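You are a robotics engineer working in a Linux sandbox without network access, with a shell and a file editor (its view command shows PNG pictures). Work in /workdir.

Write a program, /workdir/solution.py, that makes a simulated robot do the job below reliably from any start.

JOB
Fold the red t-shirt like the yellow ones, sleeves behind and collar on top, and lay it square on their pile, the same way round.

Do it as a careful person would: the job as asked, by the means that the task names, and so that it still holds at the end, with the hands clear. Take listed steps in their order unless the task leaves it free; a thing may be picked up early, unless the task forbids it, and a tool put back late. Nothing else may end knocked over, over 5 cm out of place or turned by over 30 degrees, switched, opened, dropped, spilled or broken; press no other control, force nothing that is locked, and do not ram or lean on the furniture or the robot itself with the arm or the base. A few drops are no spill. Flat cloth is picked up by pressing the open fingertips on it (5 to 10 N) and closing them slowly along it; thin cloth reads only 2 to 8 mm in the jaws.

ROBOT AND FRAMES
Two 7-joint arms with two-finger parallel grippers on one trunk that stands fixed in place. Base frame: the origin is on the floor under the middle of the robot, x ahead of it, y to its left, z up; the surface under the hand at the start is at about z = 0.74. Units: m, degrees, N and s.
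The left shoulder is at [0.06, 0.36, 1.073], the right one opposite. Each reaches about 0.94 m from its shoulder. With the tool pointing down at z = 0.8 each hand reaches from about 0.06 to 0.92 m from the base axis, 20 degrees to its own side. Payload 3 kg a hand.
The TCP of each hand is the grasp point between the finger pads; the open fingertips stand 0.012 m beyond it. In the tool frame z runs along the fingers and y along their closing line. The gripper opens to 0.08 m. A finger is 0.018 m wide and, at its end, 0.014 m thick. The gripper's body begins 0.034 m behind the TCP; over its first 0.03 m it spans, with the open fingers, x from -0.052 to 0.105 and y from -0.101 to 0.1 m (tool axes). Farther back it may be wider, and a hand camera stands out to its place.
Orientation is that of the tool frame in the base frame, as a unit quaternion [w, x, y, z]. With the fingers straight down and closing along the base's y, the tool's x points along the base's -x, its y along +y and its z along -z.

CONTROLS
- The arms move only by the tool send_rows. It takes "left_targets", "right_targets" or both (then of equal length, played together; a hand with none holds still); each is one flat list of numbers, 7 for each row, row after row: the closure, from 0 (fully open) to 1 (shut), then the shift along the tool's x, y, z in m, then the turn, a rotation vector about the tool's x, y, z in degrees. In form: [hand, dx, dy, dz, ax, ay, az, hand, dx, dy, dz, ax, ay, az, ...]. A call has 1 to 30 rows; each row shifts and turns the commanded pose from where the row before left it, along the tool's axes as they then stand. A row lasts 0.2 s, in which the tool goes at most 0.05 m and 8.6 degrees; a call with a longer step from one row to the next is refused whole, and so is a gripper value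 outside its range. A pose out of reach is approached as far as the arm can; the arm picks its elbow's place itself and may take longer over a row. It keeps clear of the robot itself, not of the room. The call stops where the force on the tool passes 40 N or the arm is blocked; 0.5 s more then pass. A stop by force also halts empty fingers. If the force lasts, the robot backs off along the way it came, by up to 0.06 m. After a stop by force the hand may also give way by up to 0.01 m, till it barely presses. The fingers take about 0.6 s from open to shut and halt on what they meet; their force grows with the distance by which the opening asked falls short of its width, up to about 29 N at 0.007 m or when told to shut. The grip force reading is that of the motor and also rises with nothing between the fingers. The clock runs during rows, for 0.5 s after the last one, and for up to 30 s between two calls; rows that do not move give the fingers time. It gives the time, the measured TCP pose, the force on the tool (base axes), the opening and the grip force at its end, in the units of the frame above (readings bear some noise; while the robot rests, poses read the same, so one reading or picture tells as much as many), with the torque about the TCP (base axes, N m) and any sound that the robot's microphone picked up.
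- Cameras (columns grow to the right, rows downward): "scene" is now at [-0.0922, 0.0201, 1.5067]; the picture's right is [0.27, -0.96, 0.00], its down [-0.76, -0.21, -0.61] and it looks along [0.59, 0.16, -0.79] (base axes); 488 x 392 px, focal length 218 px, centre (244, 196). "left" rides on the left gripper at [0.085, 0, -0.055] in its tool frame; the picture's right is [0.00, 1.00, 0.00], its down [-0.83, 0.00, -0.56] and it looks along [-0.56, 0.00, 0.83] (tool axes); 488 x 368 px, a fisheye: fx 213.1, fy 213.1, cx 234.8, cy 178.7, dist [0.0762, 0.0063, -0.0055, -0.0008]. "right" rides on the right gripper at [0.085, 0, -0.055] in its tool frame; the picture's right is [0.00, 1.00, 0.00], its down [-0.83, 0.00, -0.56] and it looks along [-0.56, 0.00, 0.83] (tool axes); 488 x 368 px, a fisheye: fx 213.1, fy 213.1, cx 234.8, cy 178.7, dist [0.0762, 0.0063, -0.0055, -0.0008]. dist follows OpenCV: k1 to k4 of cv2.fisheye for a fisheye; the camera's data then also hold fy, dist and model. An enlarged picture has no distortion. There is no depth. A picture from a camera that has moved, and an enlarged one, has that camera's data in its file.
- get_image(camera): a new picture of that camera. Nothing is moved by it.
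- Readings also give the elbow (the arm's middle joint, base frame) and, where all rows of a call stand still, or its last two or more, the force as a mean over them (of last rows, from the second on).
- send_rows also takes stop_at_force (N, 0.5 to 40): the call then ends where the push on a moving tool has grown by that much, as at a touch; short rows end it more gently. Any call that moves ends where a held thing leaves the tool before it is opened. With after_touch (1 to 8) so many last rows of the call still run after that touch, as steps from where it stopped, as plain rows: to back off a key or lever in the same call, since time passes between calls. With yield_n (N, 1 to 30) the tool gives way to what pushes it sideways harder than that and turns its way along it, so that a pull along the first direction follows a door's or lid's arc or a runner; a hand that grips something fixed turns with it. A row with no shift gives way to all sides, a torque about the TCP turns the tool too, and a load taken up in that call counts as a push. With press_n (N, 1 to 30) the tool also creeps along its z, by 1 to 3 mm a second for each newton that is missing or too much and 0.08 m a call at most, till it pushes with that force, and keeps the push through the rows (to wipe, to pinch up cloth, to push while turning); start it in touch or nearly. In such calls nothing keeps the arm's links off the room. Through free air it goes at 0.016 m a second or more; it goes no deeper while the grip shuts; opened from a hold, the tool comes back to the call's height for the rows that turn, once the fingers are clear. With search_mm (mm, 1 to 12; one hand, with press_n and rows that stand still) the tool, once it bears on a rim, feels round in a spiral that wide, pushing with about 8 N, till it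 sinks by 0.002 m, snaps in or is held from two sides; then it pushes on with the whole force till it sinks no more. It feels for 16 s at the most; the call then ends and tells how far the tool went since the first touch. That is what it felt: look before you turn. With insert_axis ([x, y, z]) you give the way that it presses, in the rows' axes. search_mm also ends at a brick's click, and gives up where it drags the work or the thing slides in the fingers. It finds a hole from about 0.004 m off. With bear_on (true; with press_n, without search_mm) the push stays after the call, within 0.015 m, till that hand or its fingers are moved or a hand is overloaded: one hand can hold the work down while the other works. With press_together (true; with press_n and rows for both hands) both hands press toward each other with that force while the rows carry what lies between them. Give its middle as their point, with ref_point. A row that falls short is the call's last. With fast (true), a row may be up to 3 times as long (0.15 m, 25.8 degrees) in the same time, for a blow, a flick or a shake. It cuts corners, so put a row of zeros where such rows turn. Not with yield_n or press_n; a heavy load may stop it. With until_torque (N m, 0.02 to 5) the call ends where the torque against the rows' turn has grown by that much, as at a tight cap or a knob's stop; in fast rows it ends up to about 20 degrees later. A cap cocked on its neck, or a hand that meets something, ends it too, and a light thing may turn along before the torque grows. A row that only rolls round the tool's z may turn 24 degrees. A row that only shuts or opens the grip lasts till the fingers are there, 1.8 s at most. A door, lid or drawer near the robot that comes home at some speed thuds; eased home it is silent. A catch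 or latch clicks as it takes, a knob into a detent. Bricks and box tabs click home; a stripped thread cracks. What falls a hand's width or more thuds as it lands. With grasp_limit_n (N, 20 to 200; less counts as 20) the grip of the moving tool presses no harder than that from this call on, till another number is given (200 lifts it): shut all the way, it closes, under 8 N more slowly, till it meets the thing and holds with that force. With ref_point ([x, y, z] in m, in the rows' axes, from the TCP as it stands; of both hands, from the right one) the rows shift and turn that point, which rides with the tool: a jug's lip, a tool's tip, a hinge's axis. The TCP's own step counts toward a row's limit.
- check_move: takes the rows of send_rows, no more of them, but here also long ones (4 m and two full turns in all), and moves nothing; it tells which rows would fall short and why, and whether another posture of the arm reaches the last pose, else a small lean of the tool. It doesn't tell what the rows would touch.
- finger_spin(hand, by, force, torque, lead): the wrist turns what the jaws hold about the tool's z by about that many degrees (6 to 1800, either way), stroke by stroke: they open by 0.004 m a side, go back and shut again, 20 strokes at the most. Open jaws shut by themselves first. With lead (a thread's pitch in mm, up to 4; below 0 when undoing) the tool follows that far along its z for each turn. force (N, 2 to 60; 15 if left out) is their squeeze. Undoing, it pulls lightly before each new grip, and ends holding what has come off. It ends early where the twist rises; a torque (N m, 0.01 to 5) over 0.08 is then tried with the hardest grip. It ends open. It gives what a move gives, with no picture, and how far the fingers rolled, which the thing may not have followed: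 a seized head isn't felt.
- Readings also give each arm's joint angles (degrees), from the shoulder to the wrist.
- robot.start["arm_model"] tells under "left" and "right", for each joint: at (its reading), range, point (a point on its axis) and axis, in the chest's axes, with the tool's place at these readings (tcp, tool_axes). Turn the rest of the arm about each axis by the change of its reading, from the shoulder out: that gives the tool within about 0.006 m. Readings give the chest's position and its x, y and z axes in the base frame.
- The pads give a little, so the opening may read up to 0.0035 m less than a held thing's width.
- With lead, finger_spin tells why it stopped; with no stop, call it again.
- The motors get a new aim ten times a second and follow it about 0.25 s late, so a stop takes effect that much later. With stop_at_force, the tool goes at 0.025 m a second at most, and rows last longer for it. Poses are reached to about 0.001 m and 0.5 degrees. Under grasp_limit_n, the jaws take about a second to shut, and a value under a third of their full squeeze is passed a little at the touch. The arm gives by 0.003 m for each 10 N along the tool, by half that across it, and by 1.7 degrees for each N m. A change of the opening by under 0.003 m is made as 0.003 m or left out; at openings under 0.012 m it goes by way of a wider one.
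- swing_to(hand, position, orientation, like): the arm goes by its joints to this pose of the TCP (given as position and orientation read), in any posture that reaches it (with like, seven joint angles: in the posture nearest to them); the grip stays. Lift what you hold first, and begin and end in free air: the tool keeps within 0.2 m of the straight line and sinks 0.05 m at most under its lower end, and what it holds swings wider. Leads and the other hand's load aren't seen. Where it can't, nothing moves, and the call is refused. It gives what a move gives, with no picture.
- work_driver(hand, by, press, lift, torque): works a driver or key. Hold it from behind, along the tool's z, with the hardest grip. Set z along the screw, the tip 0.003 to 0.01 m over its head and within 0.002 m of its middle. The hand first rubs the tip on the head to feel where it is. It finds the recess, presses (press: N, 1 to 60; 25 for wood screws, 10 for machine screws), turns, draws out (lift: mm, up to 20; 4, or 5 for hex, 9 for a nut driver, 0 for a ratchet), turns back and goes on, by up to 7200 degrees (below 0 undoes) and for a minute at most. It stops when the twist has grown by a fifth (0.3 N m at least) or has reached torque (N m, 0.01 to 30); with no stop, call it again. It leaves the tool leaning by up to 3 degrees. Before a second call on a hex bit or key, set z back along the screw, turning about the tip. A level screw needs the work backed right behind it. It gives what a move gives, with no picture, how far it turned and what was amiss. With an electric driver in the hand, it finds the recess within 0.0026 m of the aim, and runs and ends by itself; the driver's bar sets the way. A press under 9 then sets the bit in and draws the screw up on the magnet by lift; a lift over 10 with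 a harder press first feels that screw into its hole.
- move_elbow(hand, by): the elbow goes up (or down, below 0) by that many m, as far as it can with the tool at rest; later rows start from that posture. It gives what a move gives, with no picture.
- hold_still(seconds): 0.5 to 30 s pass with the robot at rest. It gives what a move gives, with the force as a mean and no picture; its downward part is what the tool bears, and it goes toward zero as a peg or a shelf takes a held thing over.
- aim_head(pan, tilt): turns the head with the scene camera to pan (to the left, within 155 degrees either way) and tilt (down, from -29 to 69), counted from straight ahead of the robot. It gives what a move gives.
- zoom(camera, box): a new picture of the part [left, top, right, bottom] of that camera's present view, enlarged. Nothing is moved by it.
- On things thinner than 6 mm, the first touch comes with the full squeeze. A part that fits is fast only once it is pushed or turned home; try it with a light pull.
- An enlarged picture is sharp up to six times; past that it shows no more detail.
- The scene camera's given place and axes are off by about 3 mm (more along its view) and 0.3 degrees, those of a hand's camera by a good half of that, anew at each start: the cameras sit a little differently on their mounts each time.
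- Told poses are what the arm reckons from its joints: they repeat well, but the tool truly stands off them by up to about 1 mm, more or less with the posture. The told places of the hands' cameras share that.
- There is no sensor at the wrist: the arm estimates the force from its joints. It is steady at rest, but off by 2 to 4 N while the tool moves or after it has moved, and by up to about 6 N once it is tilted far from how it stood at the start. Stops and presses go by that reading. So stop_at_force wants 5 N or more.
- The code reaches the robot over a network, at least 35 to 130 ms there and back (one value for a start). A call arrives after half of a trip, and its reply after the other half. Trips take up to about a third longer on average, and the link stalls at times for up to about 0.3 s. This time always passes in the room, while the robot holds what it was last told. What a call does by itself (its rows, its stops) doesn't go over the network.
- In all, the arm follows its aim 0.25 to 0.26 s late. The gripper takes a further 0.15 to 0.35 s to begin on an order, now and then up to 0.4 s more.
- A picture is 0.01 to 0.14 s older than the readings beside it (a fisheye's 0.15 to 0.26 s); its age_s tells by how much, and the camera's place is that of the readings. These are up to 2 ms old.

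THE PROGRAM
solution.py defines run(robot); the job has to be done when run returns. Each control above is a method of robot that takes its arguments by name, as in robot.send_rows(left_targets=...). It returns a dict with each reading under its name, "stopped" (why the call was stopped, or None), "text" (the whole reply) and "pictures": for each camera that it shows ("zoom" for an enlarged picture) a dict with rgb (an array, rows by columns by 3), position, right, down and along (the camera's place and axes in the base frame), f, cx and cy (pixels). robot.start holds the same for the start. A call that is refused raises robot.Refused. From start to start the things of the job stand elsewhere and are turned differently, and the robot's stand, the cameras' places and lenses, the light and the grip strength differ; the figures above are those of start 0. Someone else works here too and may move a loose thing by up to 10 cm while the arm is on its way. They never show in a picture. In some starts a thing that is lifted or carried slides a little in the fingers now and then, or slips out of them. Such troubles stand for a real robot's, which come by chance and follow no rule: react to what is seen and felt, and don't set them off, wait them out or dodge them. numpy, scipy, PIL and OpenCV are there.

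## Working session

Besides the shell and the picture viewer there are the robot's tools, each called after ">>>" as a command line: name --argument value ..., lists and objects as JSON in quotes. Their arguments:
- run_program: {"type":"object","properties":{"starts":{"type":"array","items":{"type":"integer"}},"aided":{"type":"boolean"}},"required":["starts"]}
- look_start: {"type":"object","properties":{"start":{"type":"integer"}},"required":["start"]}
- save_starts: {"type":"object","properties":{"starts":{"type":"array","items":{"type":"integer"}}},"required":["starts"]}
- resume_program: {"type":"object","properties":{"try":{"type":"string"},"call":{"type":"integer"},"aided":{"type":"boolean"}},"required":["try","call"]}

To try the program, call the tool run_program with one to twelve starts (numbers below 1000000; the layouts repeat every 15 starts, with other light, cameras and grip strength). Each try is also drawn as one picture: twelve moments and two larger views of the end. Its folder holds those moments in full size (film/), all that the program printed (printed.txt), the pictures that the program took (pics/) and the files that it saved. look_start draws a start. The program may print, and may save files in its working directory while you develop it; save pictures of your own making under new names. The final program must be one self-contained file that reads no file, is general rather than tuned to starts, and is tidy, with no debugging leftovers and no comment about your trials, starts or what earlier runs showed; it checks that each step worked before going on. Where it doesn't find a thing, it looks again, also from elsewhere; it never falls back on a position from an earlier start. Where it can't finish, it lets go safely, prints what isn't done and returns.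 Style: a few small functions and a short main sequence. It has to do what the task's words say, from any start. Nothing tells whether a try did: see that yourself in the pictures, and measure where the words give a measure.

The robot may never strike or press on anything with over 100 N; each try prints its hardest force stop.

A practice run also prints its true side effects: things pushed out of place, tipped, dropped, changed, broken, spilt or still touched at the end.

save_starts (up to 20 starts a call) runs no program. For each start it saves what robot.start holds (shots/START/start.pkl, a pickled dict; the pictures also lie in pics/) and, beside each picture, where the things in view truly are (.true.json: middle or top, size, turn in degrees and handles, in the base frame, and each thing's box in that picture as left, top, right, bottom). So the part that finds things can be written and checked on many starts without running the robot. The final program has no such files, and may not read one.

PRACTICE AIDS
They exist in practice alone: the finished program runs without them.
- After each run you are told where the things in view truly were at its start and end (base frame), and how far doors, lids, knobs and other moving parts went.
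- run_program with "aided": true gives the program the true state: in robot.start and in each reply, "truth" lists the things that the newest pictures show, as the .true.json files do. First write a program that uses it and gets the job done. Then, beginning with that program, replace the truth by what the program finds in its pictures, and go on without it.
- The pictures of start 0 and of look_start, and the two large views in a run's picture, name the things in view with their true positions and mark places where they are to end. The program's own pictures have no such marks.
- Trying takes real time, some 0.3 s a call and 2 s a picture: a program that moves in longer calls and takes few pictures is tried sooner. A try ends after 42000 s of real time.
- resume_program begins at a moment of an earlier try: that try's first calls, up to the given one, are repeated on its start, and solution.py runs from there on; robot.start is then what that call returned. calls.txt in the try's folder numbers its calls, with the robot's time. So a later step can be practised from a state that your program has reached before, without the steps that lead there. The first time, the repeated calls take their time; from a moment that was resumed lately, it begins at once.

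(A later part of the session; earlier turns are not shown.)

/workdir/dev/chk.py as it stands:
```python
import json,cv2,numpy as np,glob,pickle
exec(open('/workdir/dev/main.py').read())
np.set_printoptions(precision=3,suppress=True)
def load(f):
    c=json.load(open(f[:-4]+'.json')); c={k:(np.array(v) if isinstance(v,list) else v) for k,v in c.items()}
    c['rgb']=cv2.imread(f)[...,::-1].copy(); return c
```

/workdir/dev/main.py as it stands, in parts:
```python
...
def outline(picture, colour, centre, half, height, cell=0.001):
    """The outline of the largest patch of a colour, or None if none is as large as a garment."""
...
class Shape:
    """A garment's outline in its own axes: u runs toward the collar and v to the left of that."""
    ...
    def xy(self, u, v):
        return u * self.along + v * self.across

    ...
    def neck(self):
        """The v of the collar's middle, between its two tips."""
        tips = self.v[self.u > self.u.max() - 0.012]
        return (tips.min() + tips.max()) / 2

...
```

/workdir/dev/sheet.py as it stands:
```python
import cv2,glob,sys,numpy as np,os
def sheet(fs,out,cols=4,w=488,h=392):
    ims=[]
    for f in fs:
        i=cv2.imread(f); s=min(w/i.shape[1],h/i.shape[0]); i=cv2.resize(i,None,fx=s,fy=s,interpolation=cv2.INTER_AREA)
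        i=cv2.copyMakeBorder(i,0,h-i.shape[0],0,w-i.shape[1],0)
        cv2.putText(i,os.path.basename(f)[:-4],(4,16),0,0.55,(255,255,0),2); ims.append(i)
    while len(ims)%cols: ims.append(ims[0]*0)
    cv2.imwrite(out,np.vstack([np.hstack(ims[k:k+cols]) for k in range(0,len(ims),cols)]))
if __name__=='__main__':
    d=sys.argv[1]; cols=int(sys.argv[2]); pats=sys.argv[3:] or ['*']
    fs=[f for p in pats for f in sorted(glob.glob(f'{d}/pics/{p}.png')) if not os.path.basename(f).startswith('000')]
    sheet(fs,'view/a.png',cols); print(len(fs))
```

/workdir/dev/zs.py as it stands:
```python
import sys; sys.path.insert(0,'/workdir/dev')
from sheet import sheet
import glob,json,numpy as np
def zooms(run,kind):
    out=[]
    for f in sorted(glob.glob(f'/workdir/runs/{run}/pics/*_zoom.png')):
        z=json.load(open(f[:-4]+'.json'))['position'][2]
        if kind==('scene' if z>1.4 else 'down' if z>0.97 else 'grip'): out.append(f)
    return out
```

View /workdir/view/a.png

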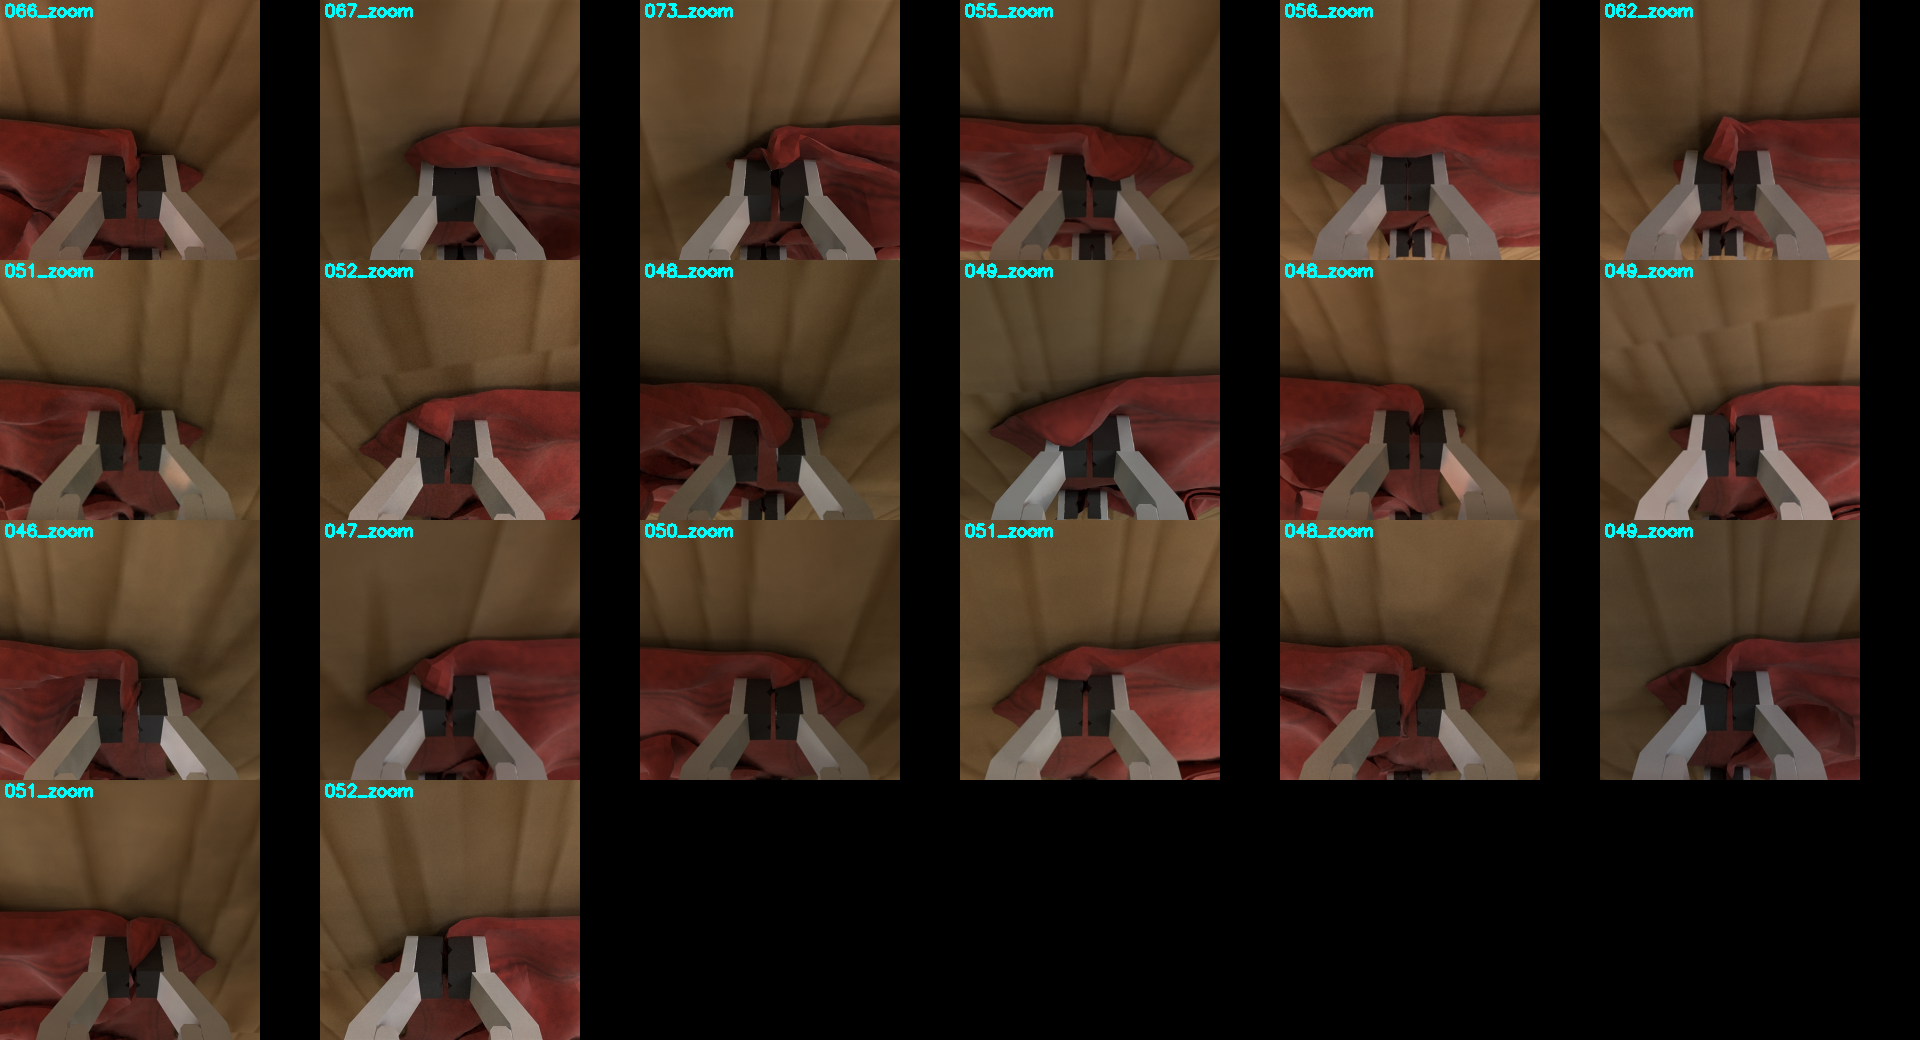

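```bash
cd /workdir && python3 - <<'E'
exec(open('/workdir/dev/chk.py').read()); exec(open('dev/zs.py').read())
for n in (15,16,17,18,19,21,22,24,25,27,28):
    fs=zooms(f'008_start{n}','scene')[1:]
    print('==',n,[l.split('{')[1].strip()[:90] for l in open(f'runs/008_start{n}/log.txt') if l.startswith('pinch (0.006, 0.033')][:2])
    yaw=0;v0=None
    for f in fs[:4]:
        p=load(f); pts=outline(p,'red',np.array([0.53,0]),0.45,0.003); s=Shape(pts,yaw); yaw=s.yaw
        if s.length<0.4: break
        if v0 is None: A=s
        v0=A.neck(); v=pts@A.across-v0; u=pts@A.along-A.u.min()
        sel=lambda d:abs(u-d)<0.004
        print(f[-12:-9],f'dyaw {s.yaw-A.yaw:5.1f} neck {1000*((s.xy(s.u.max(),s.neck()))@A.across-v0):4.0f} u0 {1000*u.min():3.0f} u1 {1000*u.max():3.0f}','L',[int(1000*v[sel(d)].max()) for d in (0.02,0.1,0.2,0.3,0.39)],'R',[int(-1000*v[sel(d)].min()) for d in (0.02,0.1,0.2,0.3,0.39)])
E
grep -B1 -A0 -h "^shift" runs/008_start{16,24,25}/log.txt | grep shift | tr '\n' ' '
```

```text
== 15 ["'left': (3.2, 41, [0.0, 0.0]), 'right': (3.5, 40, [0.0, 0.0])}", "'right': (32.5, 0, [0.0, -0.0]), 'left': (33.1, 0, [18.0, 2.0])} ABORTED"]
015 dyaw   0.0 neck    0 u0   0 u1 446 L [164, 164, 164, 236, 179] R [165, 166, 166, 237, 180]
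028 dyaw  -0.5 neck   11 u0  -2 u1 444 L [95, 95, 99, 98, 94] R [159, 161, 161, 234, 173]
036 dyaw  -0.5 neck   12 u0  -2 u1 444 L [95, 95, 99, 98, 94] R [159, 161, 161, 234, 173]
051 dyaw   0.0 neck    4 u0  -3 u1 442 L [90, 90, 93, 93, 88] R [77, 77, 77, 74, 72]
== 16 ["'left': (3.2, 44, [0.0, 0.0]), 'right': (3.6, 44, [0.0, -0.0])}", "'right': (3.2, 13, [0.0, -0.0]), 'left': (4.1, 16, [18.0, -3.0])}"]
016 dyaw   0.0 neck    0 u0   0 u1 449 L [163, 163, 163, 235, 181] R [167, 167, 167, 239, 185]
029 dyaw  -0.6 neck    4 u0  -3 u1 445 L [98, 99, 102, 101, 96] R [157, 157, 159, 235, 169]
044 dyaw   0.5 neck   11 u0  -7 u1 438 L [89, 93, 97, 96, 93] R [85, 92, 94, 92, 90]
== 17 ["'left': (4.0, 19, [0.0, 0.0]), 'right': (4.2, 17, [7.0, 0.0])}", "'right': (6.0, 3, [0.0, -0.0]), 'left': (4.2, 22, [0.0, -0.0])}"]
015 dyaw   0.0 neck    0 u0   0 u1 444 L [162, 163, 163, 236, 173] R [165, 164, 164, 238, 175]
028 dyaw  -1.2 neck    3 u0  -3 u1 440 L [98, 94, 97, 95, 88] R [158, 159, 160, 237, 163]
041 dyaw  -1.5 neck    1 u0  -3 u1 439 L [93, 90, 92, 92, 83] R [83, 88, 92, 95, 97]
== 18 ["'left': (3.6, 28, [0.0, 0.0]), 'right': (3.8, 28, [0.0, 0.0])}", "'right': (3.6, 28, [0.0, -0.0]), 'left': (3.6, 28, [12.0, 2.0])}"]
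015 dyaw   0.0 neck    0 u0   0 u1 447 L [165, 165, 165, 236, 181] R [164, 165, 165, 237, 178]
028 dyaw  -0.7 neck   11 u0  -5 u1 442 L [91, 92, 91, 94, 92] R [153, 154, 156, 235, 160]
== 19 ["'left': (3.8, 27, [0.0, 0.0]), 'right': (4.2, 20, [0.0, -0.0])}", "'right': (3.8, 27, [0.0, -0.0]), 'left': (4.2, 17, [11.0, -2.0])}"]
016 dyaw   0.0 neck    0 u0   0 u1 452 L [165, 165, 166, 237, 191] R [167, 167, 167, 238, 188]
029 dyaw  -0.2 neck    9 u0  -2 u1 448 L [100, 100, 103, 104, 102] R [159, 160, 160, 232, 177]
041 dyaw  -0.5 neck   10 u0  -4 u1 445 L [96, 96, 98, 99, 96] R [84, 87, 89, 88, 91]
== 21 ["'left': (3.9, 26, [0.0, 0.0]), 'right': (4.2, 19, [0.0, 0.0])}", "'right': (3.6, 26, [0.0, -0.0]), 'left': (3.9, 26, [0.0, 0.0])}"]
015 dyaw   0.0 neck    0 u0   0 u1 446 L [162, 162, 163, 235, 173] R [165, 166, 166, 237, 175]
027 dyaw   0.6 neck    6 u0  -2 u1 442 L [88, 94, 100, 101, 98] R [156, 157, 158, 234, 165]
039 dyaw   0.8 neck   10 u0  -3 u1 440 L [84, 91, 97, 96, 91] R [93, 97, 95, 94, 91]
== 22 ["'left': (3.2, 44, [0.0, 0.0]), 'right': (2.9, 44, [11.0, 5.0])}", "'right': (3.4, 44, [0.0, -0.0]), 'left': (3.2, 44, [0.0, 0.0])}"]
015 dyaw   0.0 neck    0 u0   0 u1 451 L [163, 165, 164, 236, 184] R [167, 167, 167, 239, 187]
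028 dyaw   0.1 neck    4 u0  -3 u1 447 L [92, 95, 96, 96, 95] R [162, 161, 162, 235, 176]
044 dyaw  -0.4 neck    3 u0  -3 u1 445 L [91, 93, 93, 91, 89] R [95, 96, 100, 100, 99]
055 dyaw   0.9 neck    4 u0   0 u1 442 L [88, 91, 93, 89, 83] R [100, 96, 86, 97, 106]
== 24 ["'left': (3.7, 31, [0.0, 0.0]), 'right': (3.6, 31, [18.0, 0.0])}", "'right': (4.3, 20, [0.0, -0.0]), 'left': (3.7, 31, [0.0, 0.0])}"]
016 dyaw   0.0 neck    0 u0   0 u1 450 L [165, 165, 165, 238, 182] R [164, 165, 165, 236, 186]
030 dyaw   0.0 neck    5 u0  -4 u1 444 L [95, 98, 98, 98, 100] R [157, 158, 159, 233, 174]
043 dyaw  -0.0 neck   -0 u0  -4 u1 441 L [91, 94, 94, 93, 95] R [92, 99, 103, 100, 99]
== 25 ["'left': (6.7, 2, [0.0, 0.0]), 'right': (4.1, 20, [0.0, -0.0])}", "'right': (4.1, 17, [0.0, -0.0]), 'left': (4.1, 22, [0.0, -0.0])}"]
015 dyaw   0.0 neck    0 u0   0 u1 446 L [163, 163, 163, 236, 174] R [164, 164, 165, 237, 175]
028 dyaw  -0.0 neck    5 u0  -3 u1 442 L [87, 87, 90, 93, 93] R [158, 158, 160, 235, 167]
041 dyaw   0.1 neck    3 u0  -4 u1 439 L [82, 84, 85, 87, 87] R [85, 86, 86, 87, 85]
== 27 ["'left': (3.9, 22, [0.0, 0.0]), 'right': (4.1, 22, [0.0, 0.0])}", "'right': (4.1, 22, [-5.0, 3.0]), 'left': (4.1, 22, [1.0, 0.0])}"]
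015 dyaw   0.0 neck   -0 u0   0 u1 438 L [163, 163, 163, 239, 164] R [162, 162, 163, 237, 163]
028 dyaw  -0.1 neck   14 u0  -3 u1 434 L [91, 94, 98, 98, 97] R [155, 155, 156, 234, 151]
041 dyaw   0.1 neck    9 u0  -4 u1 432 L [88, 92, 95, 93, 91] R [80, 82, 83, 82, 80]
048 dyaw   0.0 neck   12 u0 -38 u1 400 L [92, 94, 95, 94, 90] R [81, 82, 82, 80, 70]
== 28 ["'left': (3.6, 28, [0.0, 0.0]), 'right': (3.6, 28, [18.0, -1.0])}", "'right': (3.2, 44, [0.0, -0.0]), 'left': (3.9, 26, [0.0, -0.0])}"]
015 dyaw   0.0 neck    0 u0   0 u1 447 L [164, 165, 164, 236, 181] R [166, 167, 167, 240, 181]
030 dyaw  -0.2 neck    5 u0  -3 u1 444 L [98, 100, 100, 101, 97] R [160, 161, 161, 236, 171]
043 dyaw  -0.4 neck    1 u0  -3 u1 443 L [96, 97, 97, 96, 93] R [92, 94, 95, 95, 95]
shift [-0.004 -0.001] shift [-0.002 -0.001] shift [-0.004 -0.003] shift [-0.001  0.   ] shift [-0.001 -0.003] shift [ 0.001 -0.003] shift [-0.011  0.001] shift [-0.002 -0.002] shift [-0.006  0.009] shift [-0.004  0.006] shift [0.003 0.001] shift [-0.002  0.008] shift [-0.003  0.006] shift [-0.001  0.011] shift [-0.008  0.013] shift [-0.003 -0.003] shift [0.    0.002] shift [0.002 0.   ] shift [-0.002 -0.002] shift [0.004 0.   ] shift [0.002 0.   ] shift [-0.009 -0.006] shift [0.    0.005] 
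```

```bash
cd /workdir && for n in 0 14 8 6 1; do echo "== $n"; grep -E -A12 "^carry" runs/007_start$n/log.txt | cut -c1-200 | grep -v "^shift"; done; python3 - <<'E'
exec(open('dev/zs.py').read())
fs=[]
for n in (0,14,6):
    z=sorted(glob.glob(f'runs/007_start{n}/pics/*_zoom.png')); r=sorted(glob.glob(f'runs/007_start{n}/pics/*_right.png'))
    fs+=[z[-5],r[-2],z[-4],z[-3],z[-1]]
sheet(fs,'view/a.png',5,390,320)
E
```

```text
== 0
carry -133.1219421759508 49.813560090951455 -148.1219421759508 139.81356009095146 -197.93550226690226 size 0.231132207927927 0.2468037454259009
[pinched] t=67.7 real=1917 stop=None 
    left p=[0.4792 0.3706 1.0098] F=[-0.1, 0.0, 0.6] w=0.02 g=0.1 q=[-58.6, -30.5, 55.7, 145.7, 30.2, 56.6, -24.6] 
    right p=[0.493  0.1769 0.7607] F=[1.3, 3.6, 8.1] w=0.0056 g=18.6 q=[26.5, 58.0, 31.1, 84.0, -33.9, 52.7, -71.1]
residual 6.592222217107718
[entry] t=75.9 real=2324 stop=None 
    left p=[0.4793 0.3706 1.0098] F=[0.8, 0.8, -0.2] w=0.02 g=0.0 q=[-58.5, -30.5, 55.7, 145.7, 30.1, 56.6, -24.6] 
    right p=[ 0.6848 -0.2864  0.8214] F=[0.3, 0.5, 0.4] w=0.0044 g=29.3 q=[-0.9, 34.1, 7.2, 110.4, 1.4, 34.3, 15.9]
[laid] t=79.8 real=2535 stop=None 
    left p=[0.4794 0.3708 1.0096] F=[0.6, -0.6, 1.4] w=0.02 g=0.0 q=[-58.5, -30.5, 55.6, 145.7, 30.1, 56.6, -24.6] 
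    right p=[ 0.4924 -0.4087  0.8087] F=[2.4, 0.2, 1.9] w=0.0044 g=28.9 q=[-4.5, 14.0, -0.3, 150.9, 16.0, 11.6, 37.8]
[released] t=82.8 real=2638 stop=None 
== 14
carry -142.5686599722388 35.66178283863954 -163.5686599722388 125.66178283863954 -199.23044281087834 size 0.2526940595381337 0.19341830518775716
[pinched] t=69.1 real=2184 stop=None 
    left p=[0.4799 0.2975 1.0093] F=[-0.5, 0.7, -0.7] w=0.0197 g=0.0 q=[-102.8, 40.0, 114.5, 143.6, -40.9, 62.8, 39.6] 
    right p=[0.5136 0.0912 0.7601] F=[2.7, 1.5, 9.0] w=0.008 g=18.7 q=[34.5, 45.3, 10.8, 100.2, -10.6, 40.3, -74.9]
residual 5.943996765797436
[entry] t=77.1 real=2600 stop=None 
    left p=[0.4802 0.2975 1.0091] F=[-0.6, 0.6, -1.0] w=0.0197 g=0.0 q=[-102.8, 40.0, 114.5, 143.6, -40.9, 62.8, 39.6] 
    right p=[ 0.7251 -0.3897  0.8241] F=[-0.3, -0.1, -0.6] w=0.0076 g=18.0 q=[11.9, 40.1, -16.6, 100.5, 23.1, 41.0, 4.1]
[laid] t=81.0 real=2826 stop=None 
    left p=[0.48   0.2976 1.0091] F=[-2.4, 0.7, -1.1] w=0.0197 g=0.0 q=[-102.8, 40.0, 114.5, 143.6, -40.9, 62.8, 39.6] 
    right p=[ 0.4818 -0.464   0.808 ] F=[0.1, -0.1, -0.6] w=0.0076 g=18.3 q=[18.4, 16.5, -25.9, 149.3, 39.7, 14.3, 28.3]
[released] t=89.0 real=3116 stop=None 
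== 8
carry -143.1746027341368 41.9465447205842 -118.17460273413681 131.9465447205842 -160.121147454721 size 0.2498946361857613 0.18711789159161424
[pinched] t=66.9 real=1970 stop=None 
    left p=[0.4793 0.274  1.01  ] F=[0.6, -0.2, -1.5] w=0.0202 g=0.1 q=[-40.5, -25.3, 51.2, 144.9, 24.3, 53.9, -7.1] 
    right p=[0.5106 0.0926 0.7604] F=[1.5, 0.5, 8.9] w=0.0068 g=20.2 q=[9.7, 55.1, 39.9, 97.5, -44.1, 50.4, -61.8]
residual 0.8165553160796151
[entry] t=75.8 real=2458 stop=None 
    left p=[0.4793 0.274  1.0099] F=[1.3, -0.4, -1.5] w=0.0202 g=0.1 q=[-40.5, -25.3, 51.1, 144.9, 24.3, 53.9, -7.0] 
    right p=[ 0.4903 -0.3095  0.8195] F=[0.7, 0.3, -0.7] w=0.0061 g=18.1 q=[-21.3, 13.2, 25.1, 150.9, -2.4, 15.4, 24.6]
[laid] t=79.9 real=2702 stop=None 
    left p=[0.4794 0.274  1.0098] F=[1.3, -0.9, -2.1] w=0.0202 g=0.0 q=[-40.4, -25.3, 51.1, 144.9, 24.3, 53.9, -7.0] 
    right p=[ 0.3646 -0.547   0.8093] F=[1.4, 1.3, 2.2] w=0.0061 g=18.2 q=[-48.5, 6.6, 17.3, 162.5, 13.6, 11.6, -16.7]
[released] t=87.2 real=3017 stop=None 
== 6
carry 180.0 7.224808538055868 192.0 97.22480853805587 -175.22480853805587 size 0.22367574080500713 0.19054640696715863
[pinched] t=69.2 real=2085 stop=None 
    left p=[0.4792 0.3131 1.0114] F=[-0.1, -0.8, 0.5] w=0.0203 g=0.2 q=[-37.9, -23.4, 43.7, 146.0, 19.9, 53.4, -8.6] 
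    right p=[0.5167 0.0375 0.759 ] F=[2.4, 0.0, 8.9] w=0.0086 g=30.0 q=[8.3, 47.2, 32.8, 107.8, -33.8, 39.9, -36.6]
residual 4.520782947220312
[entry] t=77.2 real=2573 stop=None 
    left p=[0.4793 0.313  1.0113] F=[0.1, -0.5, 0.3] w=0.0203 g=0.1 q=[-37.9, -23.4, 43.7, 146.0, 19.8, 53.4, -8.6] 
    right p=[ 0.5395 -0.4044  0.8431] F=[1.5, 0.9, -0.8] w=0.0074 g=26.1 q=[-12.1, 12.9, 6.4, 143.4, 5.0, 20.2, 39.4]
[laid] t=80.7 real=2772 stop=None 
    left p=[0.4794 0.3131 1.0113] F=[0.5, -0.2, 0.6] w=0.0203 g=0.0 q=[-37.9, -23.4, 43.7, 146.0, 19.8, 53.4, -8.5] 
    right p=[ 0.3325 -0.4486  0.8071] F=[2.0, -0.1, 1.0] w=0.0072 g=25.8 q=[-25.9, 2.5, 22.0, 172.1, 59.6, 0.6, 14.6]
[released] t=85.4 real=2983 stop=None 
== 1
carry -90.0 -67.65587000054698 -74.0 22.344129999453017 -6.344129999453003 size 0.224803920473677 0.19413538119547105
[pinched] t=82.7 real=2516 stop=None 
    left p=[0.4806 0.295  1.0103] F=[-1.3, -1.0, -1.0] w=0.0202 g=0.1 q=[-118.0, 26.4, 127.8, 145.1, -25.5, 54.7, 27.9] 
    right p=[ 0.3708 -0.132   0.759 ] F=[2.0, -2.2, 9.5] w=0.007 g=21.5 q=[57.0, 21.4, -11.9, 151.2, 57.1, 10.6, -32.5]
residual -2.3963240591077124
[entry] t=85.0 real=2615 stop=None 
    left p=[0.4808 0.2949 1.0102] F=[-1.0, -1.6, 0.1] w=0.0202 g=0.0 q=[-118.0, 26.4, 127.8, 145.1, -25.5, 54.7, 28.0] 
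    right p=[ 0.3664 -0.2695  0.8429] F=[2.1, 0.0, -0.9] w=0.0067 g=20.4 q=[48.9, -7.9, -35.8, 171.0, 2.0, 14.5, 6.5]
[laid] t=88.3 real=2765 stop=None 
    left p=[0.4808 0.295  1.0103] F=[0.4, 1.9, 1.4] w=0.0202 g=0.0 q=[-118.0, 26.5, 127.8, 145.1, -25.6, 54.7, 28.0] 
    right p=[ 0.4181 -0.4617  0.8062] F=[0.9, 1.3, 0.0] w=0.007 g=21.2 q=[37.3, 14.0, -46.3, 155.8, 42.3, 22.1, -64.9]
[released] t=92.3 real=2897 stop=None 
```

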